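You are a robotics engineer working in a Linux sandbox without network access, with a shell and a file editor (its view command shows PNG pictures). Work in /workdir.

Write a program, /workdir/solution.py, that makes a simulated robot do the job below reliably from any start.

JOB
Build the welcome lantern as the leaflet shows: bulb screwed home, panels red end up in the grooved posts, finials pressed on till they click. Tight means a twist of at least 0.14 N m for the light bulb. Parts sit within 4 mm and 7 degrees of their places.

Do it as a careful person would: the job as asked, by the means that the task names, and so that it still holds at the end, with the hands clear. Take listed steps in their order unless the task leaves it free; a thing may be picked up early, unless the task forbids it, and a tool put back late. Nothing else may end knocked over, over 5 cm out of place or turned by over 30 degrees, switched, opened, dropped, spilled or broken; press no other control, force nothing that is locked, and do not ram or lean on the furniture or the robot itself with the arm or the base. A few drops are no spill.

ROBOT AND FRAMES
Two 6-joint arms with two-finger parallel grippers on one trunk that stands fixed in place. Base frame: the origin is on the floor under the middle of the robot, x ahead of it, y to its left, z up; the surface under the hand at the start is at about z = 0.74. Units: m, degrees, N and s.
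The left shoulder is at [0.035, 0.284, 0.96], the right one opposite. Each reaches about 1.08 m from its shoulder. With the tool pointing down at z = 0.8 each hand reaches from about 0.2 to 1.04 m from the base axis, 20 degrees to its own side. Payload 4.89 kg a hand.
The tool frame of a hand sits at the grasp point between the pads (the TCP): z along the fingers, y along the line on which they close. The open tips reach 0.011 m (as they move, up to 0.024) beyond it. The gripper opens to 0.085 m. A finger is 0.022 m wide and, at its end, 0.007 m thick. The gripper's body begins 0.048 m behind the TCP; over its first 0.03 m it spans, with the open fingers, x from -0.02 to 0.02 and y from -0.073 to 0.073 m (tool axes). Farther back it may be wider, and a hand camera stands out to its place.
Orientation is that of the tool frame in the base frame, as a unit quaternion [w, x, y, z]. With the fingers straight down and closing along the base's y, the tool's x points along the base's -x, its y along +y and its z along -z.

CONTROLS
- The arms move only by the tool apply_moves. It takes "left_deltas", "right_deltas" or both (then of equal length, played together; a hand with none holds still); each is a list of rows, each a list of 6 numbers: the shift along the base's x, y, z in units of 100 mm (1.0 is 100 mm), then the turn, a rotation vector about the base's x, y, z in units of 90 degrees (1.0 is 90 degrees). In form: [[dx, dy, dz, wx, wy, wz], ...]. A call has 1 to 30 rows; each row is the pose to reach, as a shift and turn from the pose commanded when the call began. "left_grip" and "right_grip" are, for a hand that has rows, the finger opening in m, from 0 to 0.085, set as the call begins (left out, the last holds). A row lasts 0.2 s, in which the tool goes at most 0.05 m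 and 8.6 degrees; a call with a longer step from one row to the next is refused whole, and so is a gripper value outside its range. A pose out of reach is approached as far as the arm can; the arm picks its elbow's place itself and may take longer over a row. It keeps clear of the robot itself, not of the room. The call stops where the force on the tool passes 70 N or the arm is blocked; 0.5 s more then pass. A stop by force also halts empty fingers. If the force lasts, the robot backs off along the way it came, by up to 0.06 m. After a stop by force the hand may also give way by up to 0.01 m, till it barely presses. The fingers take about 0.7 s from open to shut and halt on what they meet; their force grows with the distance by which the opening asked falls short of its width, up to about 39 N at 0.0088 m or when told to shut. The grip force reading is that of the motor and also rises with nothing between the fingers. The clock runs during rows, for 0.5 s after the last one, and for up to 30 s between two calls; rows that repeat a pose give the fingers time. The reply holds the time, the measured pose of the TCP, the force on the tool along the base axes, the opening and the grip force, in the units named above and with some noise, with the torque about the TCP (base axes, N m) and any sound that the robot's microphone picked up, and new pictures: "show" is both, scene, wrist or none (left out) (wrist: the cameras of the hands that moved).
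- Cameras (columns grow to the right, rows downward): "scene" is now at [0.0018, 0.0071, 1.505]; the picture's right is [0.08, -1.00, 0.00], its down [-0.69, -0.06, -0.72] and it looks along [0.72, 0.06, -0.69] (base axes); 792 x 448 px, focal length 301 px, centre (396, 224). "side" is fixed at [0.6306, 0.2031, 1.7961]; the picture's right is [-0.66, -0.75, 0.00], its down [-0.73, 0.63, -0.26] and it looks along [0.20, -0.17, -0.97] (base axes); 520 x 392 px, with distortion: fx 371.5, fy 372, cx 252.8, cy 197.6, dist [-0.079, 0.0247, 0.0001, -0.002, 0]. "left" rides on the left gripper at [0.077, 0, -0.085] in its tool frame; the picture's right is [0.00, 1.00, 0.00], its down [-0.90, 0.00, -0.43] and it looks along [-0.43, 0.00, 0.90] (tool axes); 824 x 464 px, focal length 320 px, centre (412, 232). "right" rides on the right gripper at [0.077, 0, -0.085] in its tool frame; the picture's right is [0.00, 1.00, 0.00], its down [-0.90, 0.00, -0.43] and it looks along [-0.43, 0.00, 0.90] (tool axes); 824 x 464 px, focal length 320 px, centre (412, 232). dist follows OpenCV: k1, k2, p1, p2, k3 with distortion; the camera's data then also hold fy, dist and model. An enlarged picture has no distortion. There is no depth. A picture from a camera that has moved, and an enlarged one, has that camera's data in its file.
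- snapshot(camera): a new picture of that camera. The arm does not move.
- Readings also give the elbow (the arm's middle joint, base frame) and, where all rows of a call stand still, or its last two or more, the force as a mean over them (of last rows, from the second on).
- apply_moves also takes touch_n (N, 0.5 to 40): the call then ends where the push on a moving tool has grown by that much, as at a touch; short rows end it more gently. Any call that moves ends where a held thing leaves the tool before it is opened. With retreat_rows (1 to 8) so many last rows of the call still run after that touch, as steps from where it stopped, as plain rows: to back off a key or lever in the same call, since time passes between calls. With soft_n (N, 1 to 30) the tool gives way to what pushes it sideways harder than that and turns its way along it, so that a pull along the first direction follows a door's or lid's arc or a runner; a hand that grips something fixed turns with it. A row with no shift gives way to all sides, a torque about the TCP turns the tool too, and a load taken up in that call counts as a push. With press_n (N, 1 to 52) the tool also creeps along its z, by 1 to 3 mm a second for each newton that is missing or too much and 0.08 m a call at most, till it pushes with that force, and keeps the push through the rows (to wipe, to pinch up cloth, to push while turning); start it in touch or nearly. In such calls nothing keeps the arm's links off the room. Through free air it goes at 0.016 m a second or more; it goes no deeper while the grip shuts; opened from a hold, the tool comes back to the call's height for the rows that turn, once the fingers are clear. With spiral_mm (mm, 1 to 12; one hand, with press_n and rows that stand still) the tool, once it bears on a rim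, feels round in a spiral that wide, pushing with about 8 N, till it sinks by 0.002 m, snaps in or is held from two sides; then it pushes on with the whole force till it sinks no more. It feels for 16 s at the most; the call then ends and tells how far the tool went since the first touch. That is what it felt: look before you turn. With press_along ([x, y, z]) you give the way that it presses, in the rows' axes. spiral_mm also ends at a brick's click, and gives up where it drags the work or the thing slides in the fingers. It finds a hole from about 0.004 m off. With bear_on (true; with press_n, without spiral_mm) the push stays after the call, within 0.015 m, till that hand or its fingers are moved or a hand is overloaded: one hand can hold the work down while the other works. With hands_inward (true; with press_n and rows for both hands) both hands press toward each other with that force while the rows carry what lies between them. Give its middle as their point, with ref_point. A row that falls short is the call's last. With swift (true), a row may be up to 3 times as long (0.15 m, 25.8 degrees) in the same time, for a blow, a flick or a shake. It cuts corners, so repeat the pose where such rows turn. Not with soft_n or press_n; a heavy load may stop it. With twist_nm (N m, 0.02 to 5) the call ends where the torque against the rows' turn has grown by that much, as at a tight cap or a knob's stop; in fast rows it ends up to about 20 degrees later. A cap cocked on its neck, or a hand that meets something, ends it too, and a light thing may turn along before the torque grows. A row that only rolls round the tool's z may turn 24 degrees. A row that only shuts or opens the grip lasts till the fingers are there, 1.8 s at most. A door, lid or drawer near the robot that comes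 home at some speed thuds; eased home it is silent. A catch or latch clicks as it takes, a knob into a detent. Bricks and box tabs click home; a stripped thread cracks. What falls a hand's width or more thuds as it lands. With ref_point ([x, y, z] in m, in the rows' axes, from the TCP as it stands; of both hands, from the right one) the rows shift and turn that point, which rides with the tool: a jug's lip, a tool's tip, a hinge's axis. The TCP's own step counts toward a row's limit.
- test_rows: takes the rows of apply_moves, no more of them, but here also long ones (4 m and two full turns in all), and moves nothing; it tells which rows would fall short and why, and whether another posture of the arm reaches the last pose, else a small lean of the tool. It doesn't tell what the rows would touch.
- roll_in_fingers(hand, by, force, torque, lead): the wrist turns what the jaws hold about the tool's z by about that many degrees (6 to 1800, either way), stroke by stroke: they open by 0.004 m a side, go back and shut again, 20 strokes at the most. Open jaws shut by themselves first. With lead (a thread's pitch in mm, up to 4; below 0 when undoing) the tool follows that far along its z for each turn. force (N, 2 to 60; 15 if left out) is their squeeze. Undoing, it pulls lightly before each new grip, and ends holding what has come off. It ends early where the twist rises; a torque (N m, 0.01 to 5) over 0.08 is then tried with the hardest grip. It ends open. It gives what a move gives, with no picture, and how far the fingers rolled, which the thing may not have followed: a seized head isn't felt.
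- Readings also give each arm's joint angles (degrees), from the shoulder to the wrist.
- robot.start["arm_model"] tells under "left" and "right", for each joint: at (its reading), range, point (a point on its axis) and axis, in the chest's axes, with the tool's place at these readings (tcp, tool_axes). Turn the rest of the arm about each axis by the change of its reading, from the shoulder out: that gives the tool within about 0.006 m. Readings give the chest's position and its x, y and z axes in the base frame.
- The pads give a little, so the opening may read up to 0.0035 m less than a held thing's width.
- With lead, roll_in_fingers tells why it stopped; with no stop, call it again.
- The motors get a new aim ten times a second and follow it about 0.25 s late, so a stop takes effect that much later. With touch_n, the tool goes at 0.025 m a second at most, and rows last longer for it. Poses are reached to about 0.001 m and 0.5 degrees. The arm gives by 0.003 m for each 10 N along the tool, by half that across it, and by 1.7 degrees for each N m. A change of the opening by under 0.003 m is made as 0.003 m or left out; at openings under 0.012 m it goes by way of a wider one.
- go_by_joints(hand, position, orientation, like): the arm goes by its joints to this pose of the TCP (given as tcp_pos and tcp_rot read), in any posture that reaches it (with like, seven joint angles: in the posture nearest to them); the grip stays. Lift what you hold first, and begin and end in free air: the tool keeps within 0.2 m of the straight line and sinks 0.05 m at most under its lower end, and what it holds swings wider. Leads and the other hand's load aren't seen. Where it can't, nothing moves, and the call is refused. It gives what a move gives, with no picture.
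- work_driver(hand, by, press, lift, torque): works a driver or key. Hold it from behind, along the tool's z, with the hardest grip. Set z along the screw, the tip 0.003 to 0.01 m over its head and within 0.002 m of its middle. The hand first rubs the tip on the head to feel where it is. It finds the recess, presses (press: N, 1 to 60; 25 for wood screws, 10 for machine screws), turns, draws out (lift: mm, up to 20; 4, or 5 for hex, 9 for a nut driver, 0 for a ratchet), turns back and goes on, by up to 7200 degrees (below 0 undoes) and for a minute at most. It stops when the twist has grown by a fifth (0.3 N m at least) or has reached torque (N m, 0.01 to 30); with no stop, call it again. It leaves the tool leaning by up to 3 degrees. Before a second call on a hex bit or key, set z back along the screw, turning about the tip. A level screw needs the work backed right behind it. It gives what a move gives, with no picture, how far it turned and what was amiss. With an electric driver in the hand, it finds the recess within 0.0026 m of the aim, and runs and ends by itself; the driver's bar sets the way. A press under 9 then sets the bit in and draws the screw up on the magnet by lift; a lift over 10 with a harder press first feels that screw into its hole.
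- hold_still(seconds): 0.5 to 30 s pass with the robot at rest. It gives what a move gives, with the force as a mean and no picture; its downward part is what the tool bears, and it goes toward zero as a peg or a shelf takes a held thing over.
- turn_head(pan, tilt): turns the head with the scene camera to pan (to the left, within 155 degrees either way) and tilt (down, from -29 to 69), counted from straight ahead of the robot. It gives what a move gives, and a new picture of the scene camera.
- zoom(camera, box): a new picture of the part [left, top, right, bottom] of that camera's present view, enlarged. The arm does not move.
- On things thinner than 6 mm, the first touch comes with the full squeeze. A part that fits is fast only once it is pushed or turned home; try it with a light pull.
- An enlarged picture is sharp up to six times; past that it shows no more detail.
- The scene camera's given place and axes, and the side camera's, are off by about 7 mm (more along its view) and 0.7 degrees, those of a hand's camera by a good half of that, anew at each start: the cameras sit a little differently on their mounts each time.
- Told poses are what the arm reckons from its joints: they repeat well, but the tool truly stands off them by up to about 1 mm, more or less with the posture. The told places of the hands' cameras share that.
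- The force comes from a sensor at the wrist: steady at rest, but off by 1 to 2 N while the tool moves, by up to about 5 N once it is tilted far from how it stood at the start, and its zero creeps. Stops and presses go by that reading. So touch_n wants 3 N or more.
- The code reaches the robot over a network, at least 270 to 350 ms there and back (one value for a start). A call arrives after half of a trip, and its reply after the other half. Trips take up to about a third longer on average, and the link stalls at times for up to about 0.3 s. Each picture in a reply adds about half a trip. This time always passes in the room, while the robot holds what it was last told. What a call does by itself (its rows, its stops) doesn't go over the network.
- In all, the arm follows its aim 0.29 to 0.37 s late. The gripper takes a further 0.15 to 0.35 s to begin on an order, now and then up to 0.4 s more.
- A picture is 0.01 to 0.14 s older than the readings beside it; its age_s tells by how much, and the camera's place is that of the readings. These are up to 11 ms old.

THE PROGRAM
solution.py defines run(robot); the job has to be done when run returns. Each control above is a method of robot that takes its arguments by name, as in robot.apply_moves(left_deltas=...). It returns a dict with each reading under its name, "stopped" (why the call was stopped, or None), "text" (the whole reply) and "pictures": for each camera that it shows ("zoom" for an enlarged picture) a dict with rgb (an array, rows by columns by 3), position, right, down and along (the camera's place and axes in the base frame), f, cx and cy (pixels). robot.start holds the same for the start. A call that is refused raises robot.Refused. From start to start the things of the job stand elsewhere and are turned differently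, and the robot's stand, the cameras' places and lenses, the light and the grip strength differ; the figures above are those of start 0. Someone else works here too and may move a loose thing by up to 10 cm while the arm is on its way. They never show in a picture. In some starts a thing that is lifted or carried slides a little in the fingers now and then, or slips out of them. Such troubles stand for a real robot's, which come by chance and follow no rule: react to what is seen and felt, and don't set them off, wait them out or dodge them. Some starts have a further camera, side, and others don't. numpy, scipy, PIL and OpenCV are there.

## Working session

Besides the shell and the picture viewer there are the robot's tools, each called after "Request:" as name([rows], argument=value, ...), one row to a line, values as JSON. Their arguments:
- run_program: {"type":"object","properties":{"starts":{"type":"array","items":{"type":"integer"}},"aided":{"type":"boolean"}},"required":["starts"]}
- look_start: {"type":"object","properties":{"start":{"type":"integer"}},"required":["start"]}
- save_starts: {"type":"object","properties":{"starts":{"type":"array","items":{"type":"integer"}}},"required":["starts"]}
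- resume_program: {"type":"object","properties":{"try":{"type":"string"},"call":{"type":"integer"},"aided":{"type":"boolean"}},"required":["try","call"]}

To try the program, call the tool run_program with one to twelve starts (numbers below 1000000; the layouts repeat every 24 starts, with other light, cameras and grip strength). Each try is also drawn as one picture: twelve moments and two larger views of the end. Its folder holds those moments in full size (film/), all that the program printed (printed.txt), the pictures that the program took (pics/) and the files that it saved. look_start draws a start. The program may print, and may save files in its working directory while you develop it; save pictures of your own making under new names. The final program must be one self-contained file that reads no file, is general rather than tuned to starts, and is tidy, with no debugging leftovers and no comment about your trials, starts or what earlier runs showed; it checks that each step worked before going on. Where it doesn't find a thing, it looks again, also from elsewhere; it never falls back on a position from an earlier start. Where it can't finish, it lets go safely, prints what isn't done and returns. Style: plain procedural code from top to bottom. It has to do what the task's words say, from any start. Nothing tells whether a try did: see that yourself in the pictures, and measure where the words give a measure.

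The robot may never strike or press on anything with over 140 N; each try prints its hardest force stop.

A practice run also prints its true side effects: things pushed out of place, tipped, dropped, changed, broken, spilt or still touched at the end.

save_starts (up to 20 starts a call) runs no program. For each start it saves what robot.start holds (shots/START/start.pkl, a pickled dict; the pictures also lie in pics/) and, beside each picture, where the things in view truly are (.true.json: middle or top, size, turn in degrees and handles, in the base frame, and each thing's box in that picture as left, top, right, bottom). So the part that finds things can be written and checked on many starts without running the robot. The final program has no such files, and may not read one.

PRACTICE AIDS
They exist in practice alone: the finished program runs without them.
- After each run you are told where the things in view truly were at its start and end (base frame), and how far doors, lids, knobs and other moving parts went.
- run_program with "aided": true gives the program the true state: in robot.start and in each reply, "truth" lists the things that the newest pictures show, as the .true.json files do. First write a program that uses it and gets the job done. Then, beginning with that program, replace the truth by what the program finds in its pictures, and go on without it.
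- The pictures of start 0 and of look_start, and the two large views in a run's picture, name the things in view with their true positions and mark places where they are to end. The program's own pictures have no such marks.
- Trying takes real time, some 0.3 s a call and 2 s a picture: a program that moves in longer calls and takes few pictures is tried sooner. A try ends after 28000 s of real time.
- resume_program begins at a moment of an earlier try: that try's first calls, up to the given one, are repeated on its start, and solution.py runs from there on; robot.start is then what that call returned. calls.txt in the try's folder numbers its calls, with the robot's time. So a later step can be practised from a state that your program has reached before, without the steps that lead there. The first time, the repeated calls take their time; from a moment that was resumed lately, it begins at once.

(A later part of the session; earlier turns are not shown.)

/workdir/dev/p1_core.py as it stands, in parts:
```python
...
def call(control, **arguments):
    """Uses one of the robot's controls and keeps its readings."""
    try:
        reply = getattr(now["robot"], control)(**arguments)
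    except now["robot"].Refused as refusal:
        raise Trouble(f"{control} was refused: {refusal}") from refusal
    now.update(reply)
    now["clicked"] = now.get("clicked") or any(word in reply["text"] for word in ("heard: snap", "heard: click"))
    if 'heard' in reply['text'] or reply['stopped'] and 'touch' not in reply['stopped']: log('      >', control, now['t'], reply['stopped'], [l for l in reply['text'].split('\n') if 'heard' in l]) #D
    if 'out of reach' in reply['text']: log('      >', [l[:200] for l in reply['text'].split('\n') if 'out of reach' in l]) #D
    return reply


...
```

Request:
run_program(starts=[1,2,3,4], aided=true)

```text
start 1: the program ran to its end; ended at 1528 s after 625 calls; force stops 0; side effects: none; picture: runs/018_start1/film.png
truly, at the start (base frame, m): lantern base middle [0.868, 0.059, 0.768], turned -9.0 degrees; brass ring middle [0.676, 0.111, 0.747], turned 85.0 degrees; grooved post middle [0.952, 0.393, 0.828], turned -114.0 degrees; silk panel middle [0.894, -0.173, 0.809], turned 9.0 degrees; grooved post middle [0.932, 0.347, 0.828], turned -24.0 degrees; silk panel middle [0.902, -0.222, 0.809], turned 9.0 degrees; grooved post middle [0.911, 0.301, 0.828], turned -114.0 degrees; silk panel middle [0.909, -0.272, 0.809], turned 9.0 degrees; grooved post middle [0.891, 0.256, 0.828], turned 66.0 degrees; silk panel middle [0.916, -0.316, 0.809], turned 9.0 degrees; top frame middle [0.713, 0.256, 0.758], turned -84.0 degrees; light bulb middle [0.718, -0.02, 0.756], turned -147.0 degrees; brass finial middle [0.758, -0.218, 0.749], turned -74.0 degrees; brass finial middle [0.612, -0.099, 0.749], turned 18.0 degrees; brass finial middle [0.616, -0.236, 0.752], turned -110.0 degrees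; brass finial middle [0.778, -0.279, 0.749], turned 76.0 degrees
truly, at the end (base frame, m): lantern base middle [0.71, 0.001, 0.768], turned -9.0 degrees; brass ring middle [0.711, 0.002, 0.777], turned 2.0 degrees; grooved post middle [0.773, 0.047, 0.836], turned 171.0 degrees; silk panel middle [0.701, -0.052, 0.834], turned -9.0 degrees; grooved post middle [0.664, 0.064, 0.836], turned -99.0 degrees; silk panel middle [0.656, 0.009, 0.834], turned 81.0 degrees; grooved post middle [0.756, -0.061, 0.836], turned 80.0 degrees; silk panel middle [0.718, 0.056, 0.834], turned -9.0 degrees; grooved post middle [0.647, -0.045, 0.836], turned -9.0 degrees; silk panel middle [0.763, -0.008, 0.834], turned 81.0 degrees; top frame middle [0.711, 0.002, 0.904], turned -99.0 degrees; light bulb middle [0.71, 0.001, 0.815], turned 33.0 degrees; brass finial middle [0.647, -0.045, 0.921], turned -158.0 degrees; brass finial middle [0.756, -0.061, 0.921], turned -53.0 degrees; brass finial middle [0.664, 0.064, 0.921], turned -142.0 degrees; brass finial middle [0.773, 0.047, 0.921], turned -159.0 degrees
The lantern is built.

start 2: the program ran to its end; ended at 1560 s after 639 calls; force stops 0; side effects: none; picture: runs/018_start2/film.png
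truly, at the start (base frame, m): lantern base middle [0.849, 0.062, 0.768], turned -171.0 degrees; brass ring middle [0.825, 0.29, 0.747], turned 91.0 degrees; grooved post middle [0.926, 0.452, 0.828], turned -93.0 degrees; silk panel middle [0.853, -0.148, 0.809], turned 1.0 degrees; grooved post middle [0.923, 0.402, 0.828], turned -3.0 degrees; silk panel middle [0.855, -0.198, 0.809], turned 1.0 degrees; grooved post middle [0.921, 0.352, 0.828], turned -93.0 degrees; silk panel middle [0.856, -0.248, 0.809], turned 1.0 degrees; grooved post middle [0.918, 0.302, 0.828], turned 87.0 degrees; silk panel middle [0.857, -0.293, 0.809], turned 1.0 degrees; top frame middle [0.703, 0.362, 0.758], turned -87.0 degrees; light bulb middle [0.755, 0.238, 0.756], turned 44.0 degrees; brass finial middle [0.789, -0.076, 0.749], turned 0.0 degrees; brass finial middle [0.97, -0.059, 0.749], turned 3.0 degrees; brass finial middle [0.667, -0.207, 0.752], turned -73.0 degrees; brass finial middle [0.752, -0.222, 0.749], turned 58.0 degrees
truly, at the end (base frame, m): lantern base middle [0.71, 0.0, 0.768], turned -173.0 degrees; brass ring middle [0.71, 0.0, 0.777], turned 38.0 degrees; grooved post middle [0.757, 0.062, 0.836], turned -173.0 degrees; silk panel middle [0.717, -0.054, 0.834], turned 8.0 degrees; grooved post middle [0.648, 0.047, 0.836], turned -83.0 degrees; silk panel middle [0.703, 0.054, 0.834], turned 8.0 degrees; grooved post middle [0.771, -0.047, 0.836], turned 97.0 degrees; silk panel middle [0.655, -0.008, 0.834], turned 98.0 degrees; grooved post middle [0.663, -0.062, 0.836], turned 8.0 degrees; silk panel middle [0.764, 0.007, 0.834], turned 97.0 degrees; top frame middle [0.709, 0.0, 0.904], turned -82.0 degrees; light bulb middle [0.71,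 0.0, 0.815], turned 151.0 degrees; brass finial middle [0.648, 0.047, 0.921], turned 120.0 degrees; brass finial middle [0.663, -0.062, 0.921], turned -112.0 degrees; brass finial middle [0.757, 0.062, 0.921], turned -126.0 degrees; brass finial middle [0.771, -0.047, 0.921], turned -159.0 degrees
The lantern is built.

start 3: the program ran to its end; ended at 1387 s after 528 calls; force stops 0; side effects: none; picture: runs/018_start3/film.png
truly, at the start (base frame, m): lantern base middle [0.839, 0.019, 0.768], turned 170.0 degrees; brass ring middle [0.706, -0.079, 0.747], turned -104.0 degrees; grooved post middle [0.878, 0.36, 0.828], turned -87.0 degrees; silk panel middle [0.93, -0.25, 0.809], turned 8.0 degrees; grooved post middle [0.881, 0.31, 0.828], turned 3.0 degrees; silk panel middle [0.937, -0.299, 0.809], turned 8.0 degrees; grooved post middle [0.884, 0.26, 0.828], turned -87.0 degrees; silk panel middle [0.944, -0.349, 0.809], turned 8.0 degrees; grooved post middle [0.886, 0.211, 0.828], turned 93.0 degrees; silk panel middle [0.95, -0.393, 0.809], turned 8.0 degrees; top frame middle [0.724, 0.235, 0.758], turned -104.0 degrees; light bulb middle [0.966, 0.157, 0.756], turned -159.0 degrees; brass finial middle [0.868, -0.123, 0.749], turned 61.0 degrees; brass finial middle [0.998, -0.129, 0.749], turned 3.0 degrees; brass finial middle [0.696, -0.213, 0.752], turned -90.0 degrees; brass finial middle [0.67, -0.395, 0.749], turned -37.0 degrees
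truly, at the end (base frame, m): lantern base middle [0.71, 0.002, 0.768], turned 171.0 degrees; brass ring middle [0.711, 0.002, 0.777], turned -115.0 degrees; grooved post middle [0.773, 0.047, 0.836], turned 172.0 degrees; silk panel middle [0.702, -0.052, 0.834], turned -8.0 degrees; grooved post middle [0.664, 0.065, 0.836], turned -99.0 degrees; silk panel middle [0.937, -0.301, 0.809], turned 7.0 degrees; grooved post middle [0.647, -0.044, 0.836], turned -9.0 degrees; silk panel middle [0.924, -0.352, 0.821], turned 8.0 degrees; grooved post middle [0.756, -0.061, 0.836], turned 81.0 degrees; silk panel middle [0.95, -0.395, 0.809], turned 7.0 degrees; top frame middle [0.724, 0.235, 0.758], turned -104.0 degrees; light bulb middle [0.71, 0.002, 0.815], turned 71.0 degrees; brass finial middle [0.868, -0.123, 0.749], turned 61.0 degrees; brass finial middle [0.998, -0.129, 0.749], turned 3.0 degrees; brass finial middle [0.696, -0.213, 0.752], turned -90.0 degrees; brass finial middle [0.67, -0.395, 0.749], turned -37.0 degrees
panel 2: the panel does not go into its place
panel 2: the panel is not where it was seen
panel 2: the panel is not where it was seen
panel 2: the panel is not where it was seen
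panel 2: the panel is not where it was seen
panel 2: the panel is not where it was seen
panel 2: the panel is not where it was seen
Not done: frame, panel 2, panel 3, panel 4, finial 1, finial 2, finial 3, finial 4

start 4: the program ran to its end; ended at 370 s after 148 calls; force stops 0; side effects: none; picture: runs/018_start4/film.png
truly, at the start (base frame, m): lantern base middle [0.813, -0.089, 0.768], turned -73.0 degrees; brass ring middle [0.676, -0.295, 0.747], turned 33.0 degrees; grooved post middle [0.862, 0.286, 0.828], turned -90.0 degrees; silk panel middle [0.943, -0.308, 0.809], turned -22.0 degrees; grooved post middle [0.862, 0.236, 0.828], turned 0.0 degrees; silk panel middle [0.924, -0.354, 0.809], turned -22.0 degrees; grooved post middle [0.862, 0.186, 0.828], turned -90.0 degrees; silk panel middle [0.905, -0.4, 0.809], turned -22.0 degrees; grooved post middle [0.863, 0.136, 0.828], turned 90.0 degrees; silk panel middle [0.888, -0.441, 0.809], turned -22.0 degrees; top frame middle [0.672, 0.142, 0.758], turned -95.0 degrees; light bulb middle [0.981, 0.132, 0.756], turned -16.0 degrees; brass finial middle [0.745, -0.231, 0.749], turned -61.0 degrees; brass finial middle [0.666, -0.069, 0.749], turned -42.0 degrees; brass finial middle [0.69, -0.236, 0.752], turned -91.0 degrees; brass finial middle [0.632, -0.448, 0.749], turned 174.0 degrees
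truly, at the end (base frame, m): lantern base middle [0.709, -0.059, 0.768], turned -67.0 degrees; brass ring middle [0.709, -0.06, 0.777], turned 98.0 degrees; grooved post middle [0.862, 0.286, 0.828], turned -90.0 degrees; silk panel middle [0.943, -0.308, 0.809], turned -22.0 degrees; grooved post middle [0.862, 0.236, 0.828], turned 0.0 degrees; silk panel middle [0.924, -0.354, 0.809], turned -22.0 degrees; grooved post middle [0.862, 0.186, 0.828], turned -90.0 degrees; silk panel middle [0.905, -0.4, 0.809], turned -22.0 degrees; grooved post middle [0.863, 0.136, 0.828], turned 90.0 degrees; silk panel middle [0.888, -0.441, 0.809], turned -22.0 degrees; top frame middle [0.672, 0.142, 0.758], turned -95.0 degrees; light bulb middle [0.981, 0.132, 0.756], turned -16.0 degrees; brass finial middle [0.745, -0.231, 0.749], turned -61.0 degrees; brass finial middle [0.74, -0.355, 0.749], turned 71.0 degrees; brass finial middle [0.69, -0.236, 0.752], turned -91.0 degrees; brass finial middle [0.632, -0.448, 0.749], turned 174.0 degrees
base: the base slipped out of the fingers
bulb: there is no place to look from
bulb: there is no place to look from
bulb: there is no place to look from
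bulb: there is no place to look from
bulb: there is no place to look from
bulb: there is no place to look from
bulb: there is no place to look from
Not done: frame, panel 1, panel 2, panel 3, panel 4, post 1, post 2, post 3, post 4, finial 1, finial 2, finial 3, finial 4, bulb
```

```bash
cd /workdir && cat runs/018_start1/log.txt | cut -c1-190 | head -150
```

```text
===== survey 0.0
  found leaflet (1.052 -0.021 0.740) yaw -8 lean 29>-8 merit 0.60 
  edge share base 0.83
  found base (0.868 0.059 0.770) yaw -99 lean 0>0 merit 0.89 err [0 0 0] yaw -9 tilt 0
  edge share frame 0.77
  found frame (0.714 0.256 0.762) yaw 96 lean 0>0 merit 0.86 err [1 0 0] yaw -84 tilt 0
  edge share panel rack 0.69
  found panel rack (0.907 -0.246 0.740) yaw 8 lean 0>0 merit 0.74 
  seat panel (0.896 -0.171 0.873) yaw 8 lean 0>0 err [2 2 0] yaw 9 tilt 2
  seat panel (0.903 -0.221 0.873) yaw 8 lean 0>0 err [1 1 0] yaw 9 tilt 2
  seat panel (0.910 -0.270 0.873) yaw 8 lean 0>0 err [1 2 0] yaw 9 tilt 2
  seat panel (0.918 -0.320 0.873) yaw 8 lean 0>0 err [ 2 -4  0] yaw 9 tilt 2
  edge share post rack 0.8
  found post rack (0.912 0.301 0.740) yaw -24 lean 0>0 merit 0.73 
  seat post (0.892 0.256 0.892) yaw -24 lean 0>0 err [1 0 0] yaw 66 tilt 0
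  seat post (0.953 0.393 0.892) yaw -24 lean 0>0 err [1 0 0] yaw -114 tilt 0
  seat post (0.933 0.347 0.892) yaw -24 lean 0>0 err [1 0 0] yaw -24 tilt 0
  seat post (0.912 0.301 0.892) yaw -24 lean 0>0 err [1 0 0] yaw -114 tilt 0
  found ring (0.679 0.111 0.740) yaw -151 lean 0>0 merit 0.89 err [3 0 0] yaw 85 tilt 0
  found finial 1 (0.761 -0.230 0.748) yaw 105 lean 84>105 merit 0.84 err [0 0 1] yaw -74 tilt 84
  found finial 2 (0.624 -0.095 0.748) yaw -166 lean 84>-166 merit 0.82 err [1 1 1] yaw 18 tilt 84
  found finial 3 (0.775 -0.285 0.748) yaw 64 lean 84>64 merit 0.81 err [3 4 1] yaw 76 tilt 84
  found finial 4 (0.617 -0.235 0.740) yaw -130 lean 0>0 merit 0.80 err [1 1 0] yaw -110 tilt 0
  found bulb (0.720 -0.013 0.760) yaw 59 lean 72>59 merit 0.72 err [-5 -4  0] yaw -147 tilt 72
  cal view left 0.85
  cal view left 0.92
  cal view left 0.95
  cal view left 0.92
  cal view left 0.89
calibrated left 5 [0.0017, -0.0013, -0.0043, -0.1148, -0.1903, -0.0096, -0.0006, -0.0013, -0.1536] {'base': np.float64(0.8920540531214928)}
  cal view right 0.87
  cal view right 0.92
  cal view right 0.91
  cal view right 0.91
  cal view right 0.9
calibrated right 5 [0.002, -0.0012, -0.0003, 0.0559, -0.0507, 0.1964, 0.0001, 0.0015, 0.1039] {'base': np.float64(0.8523215030961824)}
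  found leaflet (1.054 -0.022 0.740) yaw -8 lean 29>-8 merit 0.60 
  edge share base 0.83
  found base (0.868 0.058 0.770) yaw -9 lean 0>0 merit 0.88 err [ 0 -1  0] yaw -9 tilt 0
  edge share frame 0.78
  found frame (0.713 0.256 0.762) yaw -174 lean 0>0 merit 0.87 err [0 0 0] yaw -84 tilt 0
  edge share panel rack 0.71
  found panel rack (0.906 -0.248 0.740) yaw 8 lean 0>0 merit 0.71 
  seat panel (0.895 -0.174 0.873) yaw 8 lean 0>0 err [ 1 -1  0] yaw 9 tilt 2
  seat panel (0.902 -0.223 0.873) yaw 8 lean 0>0 err [ 0 -1  0] yaw 9 tilt 2
  seat panel (0.909 -0.273 0.873) yaw 8 lean 0>0 err [ 0 -1  0] yaw 9 tilt 2
  seat panel (0.917 -0.322 0.873) yaw 8 lean 0>0 err [ 1 -6  0] yaw 9 tilt 2
  edge share post rack 0.82
  found post rack (0.913 0.303 0.740) yaw -24 lean 0>0 merit 0.73 
  seat post (0.953 0.394 0.892) yaw -24 lean 0>0 err [1 1 0] yaw -114 tilt 0
  seat post (0.892 0.257 0.892) yaw -24 lean 0>0 err [1 1 0] yaw 66 tilt 0
  seat post (0.933 0.348 0.892) yaw -24 lean 0>0 err [1 1 0] yaw -24 tilt 0
  seat post (0.913 0.303 0.892) yaw -24 lean 0>0 err [2 2 0] yaw -114 tilt 0
  found ring (0.678 0.112 0.740) yaw 138 lean 0>0 merit 0.89 err [2 1 0] yaw 85 tilt 0
  found finial 1 (0.762 -0.232 0.748) yaw 108 lean 84>108 merit 0.85 err [ 0 -2  1] yaw -74 tilt 84
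  found finial 2 (0.623 -0.100 0.748) yaw -178 lean 84>-178 merit 0.82 err [-1 -1  1] yaw 18 tilt 84
  found finial 3 (0.783 -0.265 0.748) yaw -115 lean 84>-115 merit 0.82 err [0 3 1] yaw 76 tilt 84
  found finial 4 (0.618 -0.236 0.740) yaw -74 lean 0>0 merit 0.81 err [2 0 0] yaw -110 tilt 0
  found bulb (0.719 -0.011 0.760) yaw 65 lean 72>65 merit 0.72 err [-5 -4  0] yaw -147 tilt 72
===== base 124.5
  7 t 147 examine ring left (0.676 0.110 0.740) yaw 144 lean 0>0 share 0.75 err [ 0 -1  0] yaw 85 tilt 0
  8 t 152 examine ring left (0.676 0.110 0.740) yaw 145 lean 0>-109 share 0.83 err [ 0 -1  0] yaw 85 tilt 0
  9 t 156 examine ring left (0.676 0.110 0.740) yaw 144 lean 0>-106 share 0.77 err [ 0 -1  0] yaw 85 tilt 0
   grip ring left (0.676 0.110 0.763) yaw 15 lean 0>-165 [0.0001 0.    ]
   closed on ring 0.0445 39.0 [0.  0.  0.3] off [-0.0004  0.0003 -0.    ]
      > apply_moves 178.3 stopped in row 11 (left hand): the force on the tool changed by as much as was asked; the commanded pose now lies on the row's line, as far along as the tool got []
   set down ring (0.680 0.390 0.740) yaw 132 lean 0>0 left 0.0008
 10 t 187 examine bulb left (0.724 -0.009 0.760) yaw 61 lean 72>61 share 0.79 err [ 0 -2  0] yaw -147 tilt 72
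 11 t 192 examine bulb left (0.725 -0.009 0.761) yaw 62 lean 72>61 share 0.72 err [ 0 -2  0] yaw -147 tilt 72
 12 t 202 examine bulb left (0.725 -0.009 0.761) yaw 64 lean 72>61 share 0.72 err [ 0 -1  0] yaw -147 tilt 72
   grip bulb left (0.724 -0.011 0.772) yaw -119 lean 8>-119 [0.0002 0.0751]
   closed on bulb 0.04 39.6 [0.1 1.1 2.4] off [ 0.0001 -0.0003 -0.0005]
      > apply_moves 226.0 stopped in row 11 (left hand): the force on the tool changed by as much as was asked; the commanded pose now lies on the row's line, as far along as the tool got []
   set down bulb (0.780 0.400 0.760) yaw -178 lean 72>178 left 0.0001
 13 t 235 examine base left (0.868 0.057 0.770) yaw -99 lean 0>0 share 0.89 err [ 0 -2  0] yaw -9 tilt 0
 14 t 240 examine base left (0.868 0.057 0.770) yaw -99 lean 0>132 share 0.85 err [ 0 -2  0] yaw -9 tilt 0
 15 t 244 examine base left (0.868 0.057 0.770) yaw -99 lean 0>153 share 0.89 err [ 0 -2  0] yaw -9 tilt 0
   grip base left (0.866 0.058 0.799) yaw -30 lean 8>150 [0.0001 0.    ]
   closed on base 0.0247 39.5 [ 0.5  1.7 -0.4] off [ 0.0006  0.0001 -0.0002]
      > apply_moves 266.7 stopped in row 11 (left hand): the force on the tool changed by as much as was asked; the commanded pose now lies on the row's line, as far along as the tool got []
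   set down base (0.710 0.000 0.770) yaw -99 lean 0>0 left 0.0005
 16 t 275 base again left (0.710 -0.000 0.770) yaw -98 lean 0>0 share 0.94 err [ 0 -1  0] yaw -8 tilt 0
===== ring 274.9
 17 t 280 examine ring left (0.680 0.390 0.740) yaw 132 lean 0>0 share 0.74 err [ 1 -1  0] yaw 70 tilt 0
 18 t 285 examine ring left (0.680 0.390 0.740) yaw 132 lean 0>-103 share 0.81 err [ 1 -1  0] yaw 70 tilt 0
 19 t 289 examine ring left (0.680 0.390 0.740) yaw 132 lean 0>-95 share 0.66 err [ 1 -1  0] yaw 70 tilt 0
   grip ring left (0.680 0.390 0.763) yaw 45 lean 0>-135 [0.0001 0.    ]
   closed on ring 0.0445 39.6 [0.4 0.6 0.5] off [-0.     -0.0004  0.0005]
 23 t 314 held ring right (0.710 -0.001 0.810) yaw 67 lean 0>118 share 0.83 err [ 0 -1  0] yaw 3 tilt 0
    in-hand [ 0.2 -0.  -0.4] [ 0.2 -0.3 -0.1] base [0.1 0.1] cam [-0.4 -1.5  0.4] share 0.83
      > apply_moves 327.4 stopped in row 19 (left hand): the force on the tool changed by as much as was asked; the commanded pose now lies on the row's line, as far along as the tool got []
   lowered ring left 0.0007 [0.6 0.  0.8] side [0.8 0.2 0.7]
 24 t 332 seated ring left (0.710 0.000 0.771) yaw 68 lean 0>171 share 0.88 err [-1 -1  1] yaw 4 tilt 0
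 25 t 332 seated ring right (0.710 0.002 0.770) yaw 68 lean 0>-156 share 0.91 err [-1  1  0] yaw 4 tilt 0
===== bulb 332.1
 26 t 343 examine bulb left (0.780 0.400 0.760) yaw -178 lean 72>179 share 0.81 err [ 0 -1  0] yaw -29 tilt 72
 27 t 348 examine bulb left (0.780 0.400 0.760) yaw 180 lean 72>179 share 0.76 err [ 1 -1  0] yaw -29 tilt 72
 28 t 354 examine bulb left (0.780 0.400 0.760) yaw -179 lean 72>179 share 0.51 err [ 1 -1  0] yaw -29 tilt 72
   grip bulb left (0.773 0.400 0.772) yaw -1 lean 38>179 [0.0003 0.0476]
   closed on bulb 0.04 39.5 [ 0.  -0.4 -2.2] off [0.0007 0.0005 0.0001]
 32 t 381 held bulb right (0.710 0.000 0.860) yaw -143 lean 1>-152 share 0.82 err [ 1 -1  0] yaw 28 tilt 1
    in-hand [-0.1 -0.1 -0.8] [ 0.2 -1.3  0.2] base [ 0.4 -0.2] cam [-0.1 -1.4  0.7] share 0.89
      > apply_moves 392.4 stopped in row 9 (left hand): the force on the tool changed by as much as was asked; the commanded pose now lies on the row's line, as far along as the tool got []
   lowered bulb left 0.0008 [-0.9  0.1  1.4] side [-0.2  0.1  0.8]
 33 t 397 seated bulb left (0.710 0.000 0.839) yaw -143 lean 0>156 share 0.81 err [ 0 -1  2] yaw 28 tilt 0
 34 t 397 seated bulb right (0.709 0.001 0.838) yaw -143 lean 0>-126 share 0.85 err [-1  0  0] yaw 28 tilt 0
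===== bulb fast 397.3
      > roll_in_fingers 512.8 the twist at the wrist rose to the torque asked for []
   screwed the twist at the wrist rose to the torque asked for 0.006299999999999972
 35 t 516 base again left (0.710 0.000 0.770) yaw -99 lean 0>0 share 0.90 err [ 0 -1  0] yaw -9 tilt 0
 36 t 520 bulb height left (0.710 0.000 0.830) yaw -99 lean 0>0 share 0.81 err [ 0 -1  1] yaw 33 tilt 0
   bulb height 0.06009730311823458
===== post 1 520.4
 37 t 525 examine post 1 left (0.952 0.392 0.892) yaw -24 lean 0>0 share 0.68 err [ 0 -1  0] yaw -114 tilt 0
 38 t 530 examine post 1 left (0.952 0.392 0.892) yaw -24 lean 0>170 share 0.62 err [ 0 -1  0] yaw -114 tilt 0
      grooves [[nan, nan, nan, nan], [nan, -0.01, -0.06, nan]] 1.0 -1.0
 39 t 536 examine post 1 left (0.952 0.392 0.892) yaw -114 lean 0>-5 share 0.79 err [ 0 -1  0] yaw -114 tilt 0
   grip post 1 left (0.951 0.389 0.890) yaw 66 lean 15>-114 [1.000e-04 1.853e-01]
   closed on post 1 0.02 39.7 [ 0.4  1.2 -0.5] off [0.0001 0.0002 0.    ]
 43 t 566 held post 1 right (0.773 0.046 0.928) yaw 171 lean 0>58 share 0.86 err [ 0 -1  0] yaw 171 tilt 0
    in-hand [-0.1 -0.2 -0.3] [0.4 0.  0.4] base [-0.5 -0.5] cam [-0.4 -2.2  0.4] share 0.92
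      > apply_moves 578.2 stopped in row 13 (left hand): the force on the tool changed by as much as was asked; the commanded pose now lies on the row's line, as far along as the tool got []
   lowered post 1 left 0.0005 [0.4 0.6 0.3] side [0.  0.1 0.5]
 44 t 583 seated post 1 left (0.773 0.046 0.900) yaw 171 lean 0>165 share 0.87 err [ 0 -1  0] yaw 172 tilt 0
 45 t 583 seated post 1 right (0.772 0.047 0.901) yaw 171 lean 0>-116 share 0.86 err [-1  0  1] yaw 172 tilt 0
===== post 2 582.9
 46 t 594 examine post 2 left (0.891 0.255 0.892) yaw -24 lean 0>0 share 0.73 err [ 0 -1  0] yaw 66 tilt 0
 47 t 598 examine post 2 left (0.891 0.255 0.892) yaw -24 lean 0>170 share 0.76 err [ 1 -1  0] yaw 66 tilt 0
      grooves [[nan, nan, nan, nan], [nan, 1.32, 1.32, nan]] -1.0 1.0
 48 t 605 examine post 2 left (0.891 0.255 0.892) yaw 66 lean 0>173 share 0.82 err [ 1 -1  0] yaw 66 tilt 0
   grip post 2 left (0.891 0.255 0.889) yaw 66 lean 0>173 [0.0003 0.1595]
   closed on post 2 0.02 39.4 [-0.1  1.   0.4] off [-0.0004  0.      0.0006]
 52 t 632 held post 2 right (0.647 -0.046 0.927) yaw -8 lean 1>-68 share 0.84 err [ 1 -1  0] yaw -9 tilt 0
    in-hand [-0.8  0.1  1.2] [-0.1  0.1 -0.7] base [0.8 0.3] cam [ 0.6 -1.7 -0.1] share 0.82
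      > apply_moves 645.2 stopped in row 14 (left hand): the force on the tool changed by as much as was asked; the commanded pose now lies on the row's line, as far along as the tool got []
   lowered post 2 left -0.0007 [0.7 1.2 0.4] side [ 0.  -0.1 -0.7]
 53 t 650 seated post 2 left (0.647 -0.046 0.899) yaw -9 lean 0>5 share 0.84 err [ 0 -2 -1] yaw -9 tilt 0
 54 t 650 seated post 2 right (0.647 -0.045 0.900) yaw -8 lean 1>-85 share 0.83 err [0 0 0] yaw -9 tilt 0
===== post 3 649.9
 55 t 660 examine post 3 left (0.932 0.346 0.892) yaw -24 lean 0>0 share 0.84 err [ 0 -1  0] yaw -24 tilt 0
 56 t 664 examine post 3 left (0.932 0.346 0.892) yaw -24 lean 0>-155 share 0.82 err [ 0 -1  0] yaw -24 tilt 0
      grooves [[nan, nan, nan, nan], [nan, 1.41, -0.05, nan]] 1.0 1.0
 57 t 671 examine post 3 left (0.932 0.346 0.892) yaw -24 lean 0>-148 share 0.86 err [ 0 -1  0] yaw -24 tilt 0
   grip post 3 left (0.931 0.345 0.890) yaw 66 lean 8>-114 [0.0001 0.015 ]
   closed on post 3 0.02 40.3 [-0.2  0.9 -0.1] off [-0.0003 -0.0002  0.0006]
 61 t 699 held post 3 right (0.664 0.063 0.928) yaw -99 lean 0>-20 share 0.82 err [ 0 -1  0] yaw -98 tilt 0
    in-hand [ 0.4 -0.  -0.1] [-0.2  0.2  0. ] base [-0.9 -0.1] cam [-0.3 -1.4 -0.3] share 0.83
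      > apply_moves 712.2 stopped in row 13 (left hand): the force on the tool changed by as much as was asked; the commanded pose now lies on the row's line, as far along as the tool got []
   lowered post 3 left 0.0006 [0.8 0.2 0.3] side [-0.1  0.2  0.6]
 62 t 717 seated post 3 left (0.664 0.063 0.901) yaw -99 lean 0>-177 share 0.85 err [ 0 -1  1] yaw -99 tilt 0
```

View /workdir/runs/018_start1/film.png

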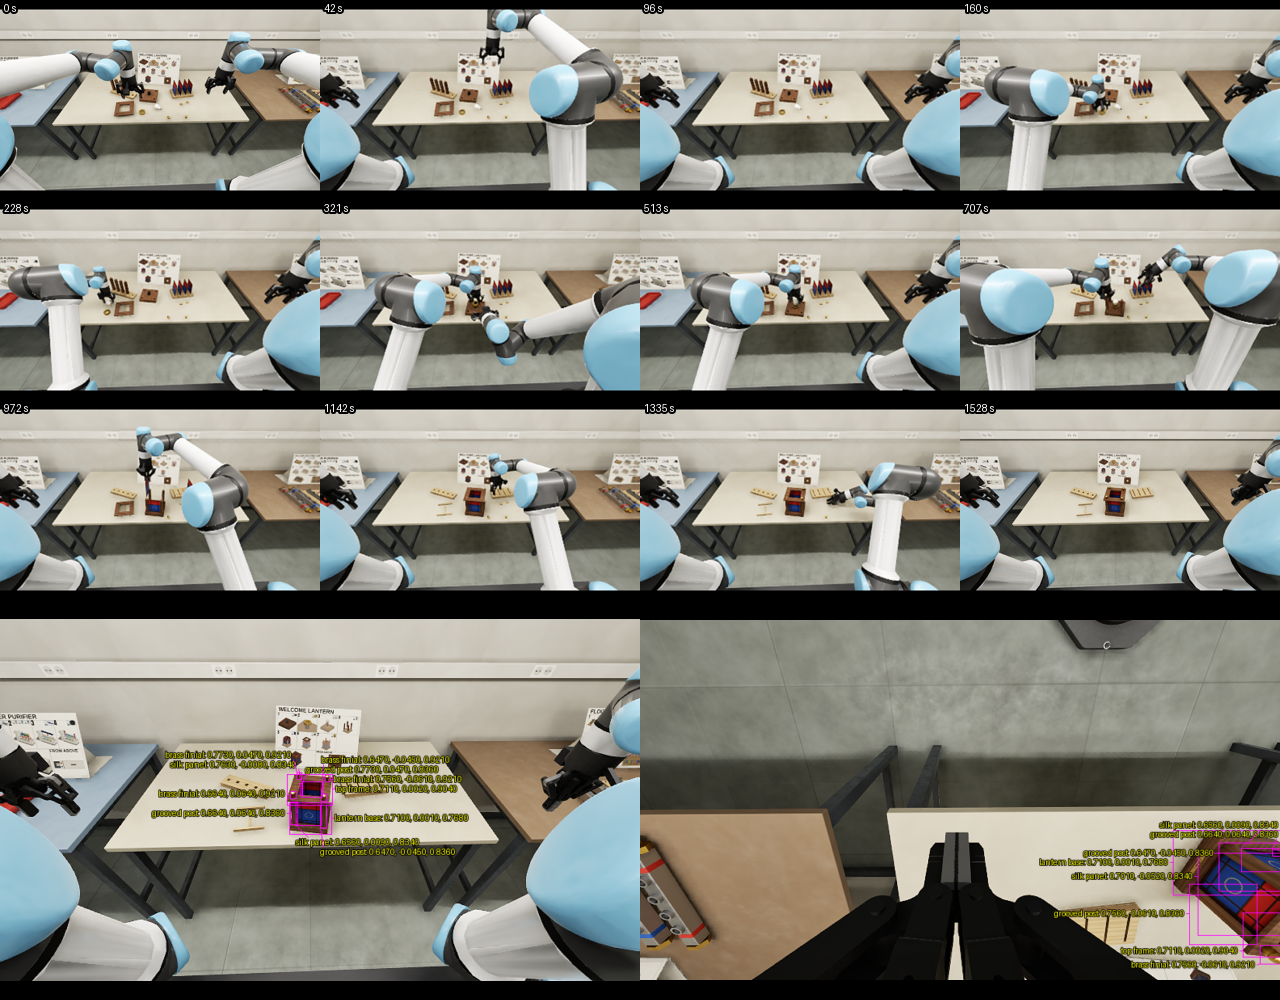

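```bash
cd /workdir && sed -i "s/if 'heard' in reply\['text'\] or reply\['stopped'\] and 'touch' not in reply\['stopped'\]/if 'heard' in reply['text'] or reply['stopped'] and 'as much as was asked' not in reply['stopped']/" dev/p1_core.py && grep -v 'as much as was asked' runs/018_start1/log.txt | cut -c1-150 | sed -n '/===== panel 1/,$p' | grep -v 'examine\|seated'
```

```text
===== panel 1 786.9
   grip panel 1 right (0.893 -0.176 0.874) yaw 8 lean 8>-151 [0.0004 0.1883]
   closed on panel 1 0.0044 36.2 [-0.8  0.5  0.3] off [0.0005 0.     0.0002]
 79 t 833 held panel 1 left (0.700 -0.053 1.042) yaw -10 lean 0>144 share 0.89 err [0 0 1] yaw -9 tilt 0
    in-hand [ 0.3  0.1 -0.6] [ 0.2 -0.3  0.4] base [-0.3  1.3] cam [-0.2  1.2 -0. ] share 0.84
   lowered panel 1 left 0.0004 [-1.6  1.5  0.7] side [-0.4 -0.1  0.4]
===== panel 2 856.9
   grip panel 2 right (0.902 -0.225 0.874) yaw 8 lean 3>-81 [0.     0.2105]
   closed on panel 2 0.0044 35.6 [-1.5  1.1 -0.4] off [-0.0004 -0.0003  0.0004]
 88 t 902 held panel 2 left (0.655 0.011 1.042) yaw 81 lean 0>134 share 0.78 err [0 0 0] yaw 81 tilt 0
    in-hand [-0.1 -0.  -0.9] [-0.1  0.2  0.3] base [ 0.6 -0.4] cam [-0.5  1.7 -0. ] share 0.86
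   lowered panel 2 left 0.0008 [-1.6  1.   1.4] side [-0.1 -0.4  0.8]
===== panel 3 925.1
   grip panel 3 right (0.910 -0.274 0.874) yaw 9 lean 3>-81 [0.     0.1125]
   closed on panel 3 0.0044 36.2 [-0.7  0.7 -0.7] off [ 0.0004 -0.     -0.0001]
 97 t 976 held panel 3 left (0.718 0.056 1.042) yaw -9 lean 1>-17 share 0.83 err [0 0 1] yaw -9 tilt 1
    in-hand [-0.1 -0.5 -0.4] [-0.2  0.3  0.5] base [-0.4  0.2] cam [-0.1  1.2 -0.1] share 0.83
   lowered panel 3 left 0.0004 [-1.1  1.   1.2] side [-0.7  0.1  0.4]
===== panel 4 998.9
   grip panel 4 right (0.914 -0.313 0.874) yaw 9 lean 8>170 [0.     0.0545]
   closed on panel 4 0.0044 36.3 [-0.9  1.3  0. ] off [-0.     -0.0004  0.0002]
106 t1044 held panel 4 left (0.764 -0.007 1.042) yaw 80 lean 0>-130 share 0.80 err [0 0 1] yaw 81 tilt 0
    in-hand [-0.2  0.2 -0.3] [ 0.2 -0.2  0.5] base [-0.2  0.1] cam [-0.4  2.1  0.1] share 0.82
   lowered panel 4 left 0.0004 [-1.8  0.6  0.2] side [ 0.2 -0.5  0.4]
===== frame 1066.8
   grip frame left (0.707 0.313 0.779) yaw 6 lean 0>3 [0.0001 0.0881]
   closed on frame 0.0328 39.5 [-0.1  0.3  0. ] off [ 0.0002 -0.0004  0.0001]
115 t1113 held frame right (0.709 0.001 0.940) yaw 171 lean 0>19 share 0.86 err [-1 -1  1] yaw -98 tilt 0
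    in-hand [ 0.2 -0.1 -0.4] [-0.   0.  -0.1] base [ 0.4 -0.8] cam [-0.2 -1.4  0.5] share 0.86
   lowered frame left 0.0007 [ 0.   0.7 -0.1] side [0.4 0.4 0.7]
===== finial 1 1131.5
   grip finial 1 right (0.756 -0.209 0.769) yaw 106 lean 23>106 [0.0001 0.0958]
   closed on finial 1 0.0187 40.1 [-0.5  2.8  0.2] off [0.0006 0.0003 0.0001]
124 t1178 held finial 1 left (0.647 -0.045 0.931) yaw 21 lean 1>-106 share 0.85 err [0 0 0] yaw -159 tilt 1
    in-hand [-0.2 -0.1  0.1] [-0.2 -1.   0.7] base [0.3 0.6] cam [0.3 1.4 0.1] share 0.82
   lowered finial 1 left 0.0019 [-1.6 -0.1 -1.7] side [-0.1 -0.   1.9]
===== finial 1 fast 1195.6
      > apply_moves 1215.4 None ['heard: snap']
   pressed finial 1 first touch 0.0015 push 28 now 0.0003 True
===== finial 2 1217.6
   grip finial 2 right (0.597 -0.103 0.763) yaw 17 lean 60>-163 [0.0003 0.2278]
   closed on finial 2 0.0187 40.2 [-2.4  0.8 -2.9] off [-0.0005 -0.0001 -0.0002]
133 t1268 held finial 2 left (0.758 -0.064 0.930) yaw 126 lean 1>-55 share 0.74 err [ 2 -2 -1] yaw -52 tilt 1
    in-hand [-2.6  0.1 -0.4] [-0.   0.7 -0. ] base [ 0.  -1.3] cam [ 0.2  0.1 -0.1] share 0.77
   lowered finial 2 left 0.0014 [-2.9 -0.1  0.9] side [0.5 0.  1.4]
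===== finial 2 fast 1285.3
      > apply_moves 1307.6 None ['heard: snap']
   pressed finial 2 first touch 0.0017 push 36 now -0.0 True
===== finial 3 1310.0
   grip finial 3 right (0.775 -0.292 0.766) yaw -105 lean 52>-105 [1.000e-04 4.337e-01]
   closed on finial 3 0.0185 39.9 [-2.1 -2.1 -1.8] off [ 0.0005 -0.0005 -0.0006]
142 t1352 held finial 3 left (0.773 0.045 0.931) yaw 21 lean 0>177 share 0.81 err [0 0 0] yaw -159 tilt 0
    in-hand [ 0.   0.  -0.4] [-0.2 -0.1  0.1] base [-1.2  0.6] cam [-0.4  0.1 -0.5] share 0.69
   lowered finial 3 left 0.0091 [-1.5  0.9  0.2] side [-0.  -0.1  9.1]
146 t1366 held finial 3 left (0.772 0.045 0.927) yaw 21 lean 0>-135 share 0.79 err [ 0 -1  0] yaw -160 tilt 0
    in-hand [ 0.5 -0.1 -0.7] [-0.2 -0.3  0.1] base [-2.  -1.3] cam [-1.1 -0.8 -0.8] share 0.61
   lowered finial 3 left 0.0095 [-1.6  1.1  0.3] side [ 0.2 -0.3  9.5]
150 t1379 held finial 3 left (0.771 0.042 0.927) yaw 18 lean 0>-53 share 0.78 err [-1  0  0] yaw -162 tilt 0
    in-hand [-0.   0.2 -0.5] [-0.2  0.2  0.2] base [-0.3  0.2] cam [-1.5 -0.7 -0.4] share 0.59
   lowered finial 3 left 0.0102 [-0.9  0.4  0.4] side [ 0.2  0.4 10.2]
154 t1392 held finial 3 left (0.773 0.042 0.927) yaw 19 lean 0>-151 share 0.80 err [-1  0  0] yaw -162 tilt 1
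    in-hand [-0.4  0.1  1.1] [ 0.  -0.1 -0.1] base [2.9 1.6] cam [-0.4  0.3 -0.2] share 0.78
   lowered finial 3 left 0.0017 [-1.5  1.3  0.6] side [ 0.1 -0.3  1.7]
===== finial 3 fast 1410.0
      > apply_moves 1431.9 None ['heard: snap']
   pressed finial 3 first touch 0.0015 push 28 now 0.0002 True
===== finial 4 1434.2
   grip finial 4 right (0.616 -0.236 0.773) yaw 60 lean 0>-120 [0.0013 0.    ]
   closed on finial 4 0.0185 39.7 [-0.6  1.3  1.1] off [-0.0006  0.0001  0.0002]
163 t1481 held finial 4 left (0.663 0.064 0.931) yaw -84 lean 1>-118 share 0.76 err [-1  0  0] yaw -143 tilt 0
    in-hand [-0.2  0.1  0.2] [-0.4 -0.6  0. ] base [0.2 0.2] cam [-0.3  1.5 -0.3] share 0.85
   lowered finial 4 left 0.0021 [-2.1  0.5  1.7] side [-0.2  0.6  2.1]
===== finial 4 fast 1498.5
      > apply_moves 1518.4 None ['heard: snap']
   pressed finial 4 first touch 0.0013 push 36 now -0.0001 True
```

```bash
cd /workdir && grep -v 'as much as was asked' runs/018_start3/log.txt | cut -c1-170 | sed -n '/===== panel 1/,$p' | head -90
```

```text
===== panel 1 823.9
 74 t 835 examine panel 1 right (0.930 -0.251 0.873) yaw 8 lean 0>0 share 0.90 err [ 0 -1  0] yaw 8 tilt 2
 75 t 840 examine panel 1 right (0.931 -0.251 0.872) yaw 8 lean 3>-83 share 0.78 err [1 1 0] yaw 8 tilt 2
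 76 t 844 examine panel 1 right (0.931 -0.252 0.873) yaw 8 lean 3>-85 share 0.78 err [1 1 0] yaw 8 tilt 2
   grip panel 1 right (0.929 -0.252 0.874) yaw 7 lean 8>-154 [0.0002 0.1128]
   closed on panel 1 0.0044 33.1 [-0.1 -1.8  0.5] off [-0.0003  0.0002  0.0002]
 80 t 868 held panel 1 left (0.700 -0.054 1.042) yaw -9 lean 0>-40 share 0.82 err [0 1 1] yaw -9 tilt 1
    in-hand [ 0.6 -0.2 -1. ] [0.3 0.3 0.3] base [-0.7  1.9] cam [-0.4  2.6  0.7] share 0.80
   lowered panel 1 left 0.0007 [ 0.1 -1.2  1.4] side [0.3 0.1 0.7]
 81 t 892 seated panel 1 left (0.701 -0.053 0.899) yaw -9 lean 0>31 share 0.92 err [-1 -1  1] yaw -8 tilt 0
 82 t 892 seated panel 1 right (0.701 -0.052 0.899) yaw -8 lean 0>60 share 0.74 err [-1  0  1] yaw -8 tilt 0
===== panel 2 891.5
 83 t 902 examine panel 2 right (0.951 -0.350 0.873) yaw 8 lean 0>0 share 0.62 err [ 7 -1  0] yaw 8 tilt 3
 84 t 906 examine panel 2 right (0.952 -0.350 0.873) yaw 8 lean 1>-70 share 0.61 err [7 0 0] yaw 8 tilt 3
 85 t 911 examine panel 2 right (0.952 -0.350 0.873) yaw 8 lean 1>-69 share 0.64 err [7 0 0] yaw 8 tilt 3
   grip panel 2 right (0.950 -0.350 0.874) yaw 8 lean 7>-162 [1.000e-04 3.382e-01]
   closed on panel 2 0.0044 33.3 [ 0.  -0.7  0.8] off [ 0.0008  0.0001 -0.0001]
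 89 t 937 held panel 2 left (0.711 0.058 1.045) yaw -9 lean 1>-22 share 0.80 err [0 0 1] yaw -9 tilt 1
    in-hand [ 7.1 -0.2 -1.7] [0.2 0.5 0.4] base [-0.1 -0.4] cam [-0.3  2.1  0.3] share 0.75
   lowered panel 2 left 0.1316 [ 0.5 -1.4  0.4] side [  0.2   0.2 131.6]
 93 t 950 held panel 2 left (0.718 0.056 1.044) yaw -8 lean 13>-7 share 0.57 err [-2  1  3] yaw -8 tilt 16
    in-hand [-1.2  0.2 -6.5] [-0.4 12.4 -0.3] base [-0.1  0.1] cam [-0.3  2.   0.1] share 0.75
   lowered panel 2 left 0.1321 [-0.2 -1.6  0. ] side [ -0.6  -0.3 132.1]
 97 t 963 held panel 2 left (0.721 0.055 1.043) yaw -8 lean 13>-7 share 0.55 err [-3  1  5] yaw -8 tilt 18
    in-hand [-4.7 -0.3 -4.9] [-0.  13.  -0.3] base [-0.3  0.1] cam [-0.7  2.3  0.2] share 0.78
   lowered panel 2 left 0.1213 [-0.8 -0.8  0.2] side [  0.8   0.2 121.3]
101 t 977 held panel 2 left (0.720 0.056 1.050) yaw -8 lean 3>8 share 0.41 err [10 -1  7] yaw -9 tilt 28
    in-hand [-9.2  0.4 -9.3] [ 0.3  3.  -0.3] base [ 0.3 -0.1] cam [-0.2  1.8 -0.1] share 0.81
   lowered panel 2 left 0.1276 [-0.6 -1.5  0.1] side [ -0.3  -0.2 127.6]
105 t 990 held panel 2 left (0.717 0.058 1.037) yaw -9 lean 1>130 share 0.38 err [11 -2 -7] yaw -9 tilt 29
    in-hand [ 0.7  0.3 -0.2] [ 0.4 -0.5 -0.3] base [-0.1  0.2] cam [-0.3  2.1  0. ] share 0.81
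   lowered panel 2 left 0.1278 [-0.8 -1.1 -0.2] side [-1.000e-01  2.000e-01  1.278e+02]
109 t1004 held panel 2 left (0.720 0.057 1.049) yaw -8 lean 3>5 share 0.40 err [12 -2  5] yaw -9 tilt 29
    in-hand [-9.4  0.4 -8.4] [ 0.2  2.5 -0.4] base [-0.3  0. ] cam [-0.6  2.  -0.1] share 0.77
   lowered panel 2 left 0.1266 [-1.4 -0.8  0. ] side [-1.000e-01  1.000e-01  1.266e+02]
113 t1017 held panel 2 left (0.721 0.056 1.050) yaw -9 lean 3>4 share 0.42 err [13 -1  5] yaw -9 tilt 30
    in-hand [-9.9  0.4 -8.6] [ 0.2  2.7 -0.3] base [0.1 0.1] cam [-0.5  2.2  0. ] share 0.77
   lowered panel 2 left 0.1264 [-0.8 -1.  -0.2] side [  0.   -0.2 126.4]
TROUBLE panel 2 the panel does not go into its place
   set down panel 2 (0.952 -0.350 0.873) yaw 8 lean 1>-69 left 0.0078
===== panel 2 1053.8
114 t1059 examine panel 2 right (0.940 -0.350 0.873) yaw 8 lean 1>-69 share 0.63 err [ 15   3 -12] yaw 8 tilt 19
115 t1064 examine panel 2 right (0.940 -0.350 0.873) yaw 8 lean 1>-81 share 0.35 err [ 16   3 -12] yaw 8 tilt 19
TROUBLE panel 2 the panel is not where it was seen
===== search 1070.2
  edge share panel 2 0.46
  found panel 2 (0.990 -0.353 0.806) yaw -49 lean 84>2 merit 0.64 err [  2  -3 -22] yaw 8 tilt 19
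  found finial 1 (0.861 -0.129 0.748) yaw 50 lean 84>50 merit 0.86 err [1 3 1] yaw 61 tilt 84
  found finial 2 (0.987 -0.127 0.748) yaw -11 lean 84>-11 merit 0.85 err [1 0 1] yaw 3 tilt 84
  found finial 3 (0.695 -0.213 0.740) yaw -119 lean 0>0 merit 0.83 err [-1  0  0] yaw -90 tilt 0
  found finial 4 (0.667 -0.387 0.748) yaw -57 lean 84>-57 merit 0.82 err [ 3 -2  1] yaw -37 tilt 84
===== panel 2 1114.4
122 t1125 examine panel 2 right (1.000 -0.348 0.806) yaw -43 lean 84>7 share 0.48 err [ 13  -4 -22] yaw 8 tilt 19
123 t1130 examine panel 2 right (1.000 -0.348 0.806) yaw -44 lean 84>7 share 0.27 err [ 13  -4 -22] yaw 8 tilt 19
TROUBLE panel 2 the panel is not where it was seen
===== search 1136.5
  edge share panel 2 0.46
  found panel 2 (0.960 -0.369 0.740) yaw -160 lean 140>-17 merit 0.68 err [ -4  -5 -32] yaw 8 tilt 19
  found finial 1 (0.860 -0.130 0.748) yaw 48 lean 84>48 merit 0.84 err [0 2 1] yaw 61 tilt 84
  found finial 2 (0.988 -0.126 0.748) yaw -11 lean 84>-11 merit 0.84 err [1 0 1] yaw 3 tilt 84
  found finial 3 (0.695 -0.210 0.740) yaw 64 lean 0>0 merit 0.82 err [-1  3  0] yaw -90 tilt 0
  found finial 4 (0.667 -0.387 0.748) yaw -56 lean 84>-56 merit 0.82 err [ 4 -2  1] yaw -37 tilt 84
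===== panel 2 1180.2
130 t1192 examine panel 2 right (0.970 -0.378 0.740) yaw -165 lean 140>-22 share 0.42 err [  8 -10 -32] yaw 8 tilt 19
TROUBLE panel 2 the panel is not where it was seen
===== search 1197.7
  edge share panel 2 0.53
  found panel 2 (0.967 -0.346 0.863) yaw 11 lean 37>9 merit 0.66 err [ 5  0 -9] yaw 8 tilt 19
  found finial 1 (0.861 -0.132 0.748) yaw 56 lean 84>56 merit 0.85 err [0 1 1] yaw 61 tilt 84
  found finial 2 (0.989 -0.134 0.748) yaw 27 lean 84>27 merit 0.83 err [2 1 1] yaw 3 tilt 84
  found finial 3 (0.695 -0.213 0.740) yaw -1 lean 0>0 merit 0.82 err [-1  0  0] yaw -90 tilt 0
  found finial 4 (0.663 -0.387 0.748) yaw -47 lean 84>-47 merit 0.80 err [2 0 1] yaw -37 tilt 84
===== panel 2 1241.4
137 t1253 examine panel 2 right (0.973 -0.341 0.863) yaw 11 lean 37>9 share 0.27 err [11  5 -9] yaw 8 tilt 19
TROUBLE panel 2 the panel is not where it was seen
===== search 1259.0
  edge share panel 2 0.49
  found panel 2 (0.984 -0.354 0.808) yaw 137 lean 78>1 merit 0.71 err [ -2  -3 -26] yaw 8 tilt 19
  found finial 1 (0.862 -0.131 0.748) yaw 65 lean 84>65 merit 0.85 err [0 3 1] yaw 61 tilt 84
  found finial 2 (1.011 -0.128 0.748) yaw -179 lean 84>-179 merit 0.85 err [1 0 1] yaw 3 tilt 84
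  found finial 3 (0.695 -0.210 0.740) yaw -69 lean 0>0 merit 0.82 err [-1  3  0] yaw -90 tilt 0
  found finial 4 (0.682 -0.403 0.748) yaw 134 lean 84>134 merit 0.82 err [4 0 1] yaw -37 tilt 84
===== panel 2 1302.5
144 t1314 examine panel 2 right (0.986 -0.344 0.808) yaw 142 lean 78>6 share 0.41 err [  0   1 -26] yaw 8 tilt 19
TROUBLE panel 2 the panel is not where it was seen
===== search 1319.8
  edge share panel 2 0.5
  found panel 2 (0.987 -0.342 0.809) yaw -16 lean 83>7 merit 0.68 err [  0   2 -20] yaw 8 tilt 19
  found finial 1 (0.875 -0.113 0.748) yaw -130 lean 84>-130 merit 0.86 err [-1  1  1] yaw 61 tilt 84
  found finial 2 (1.009 -0.129 0.748) yaw 177 lean 84>177 merit 0.83 err [-1  1  1] yaw 3 tilt 84
```

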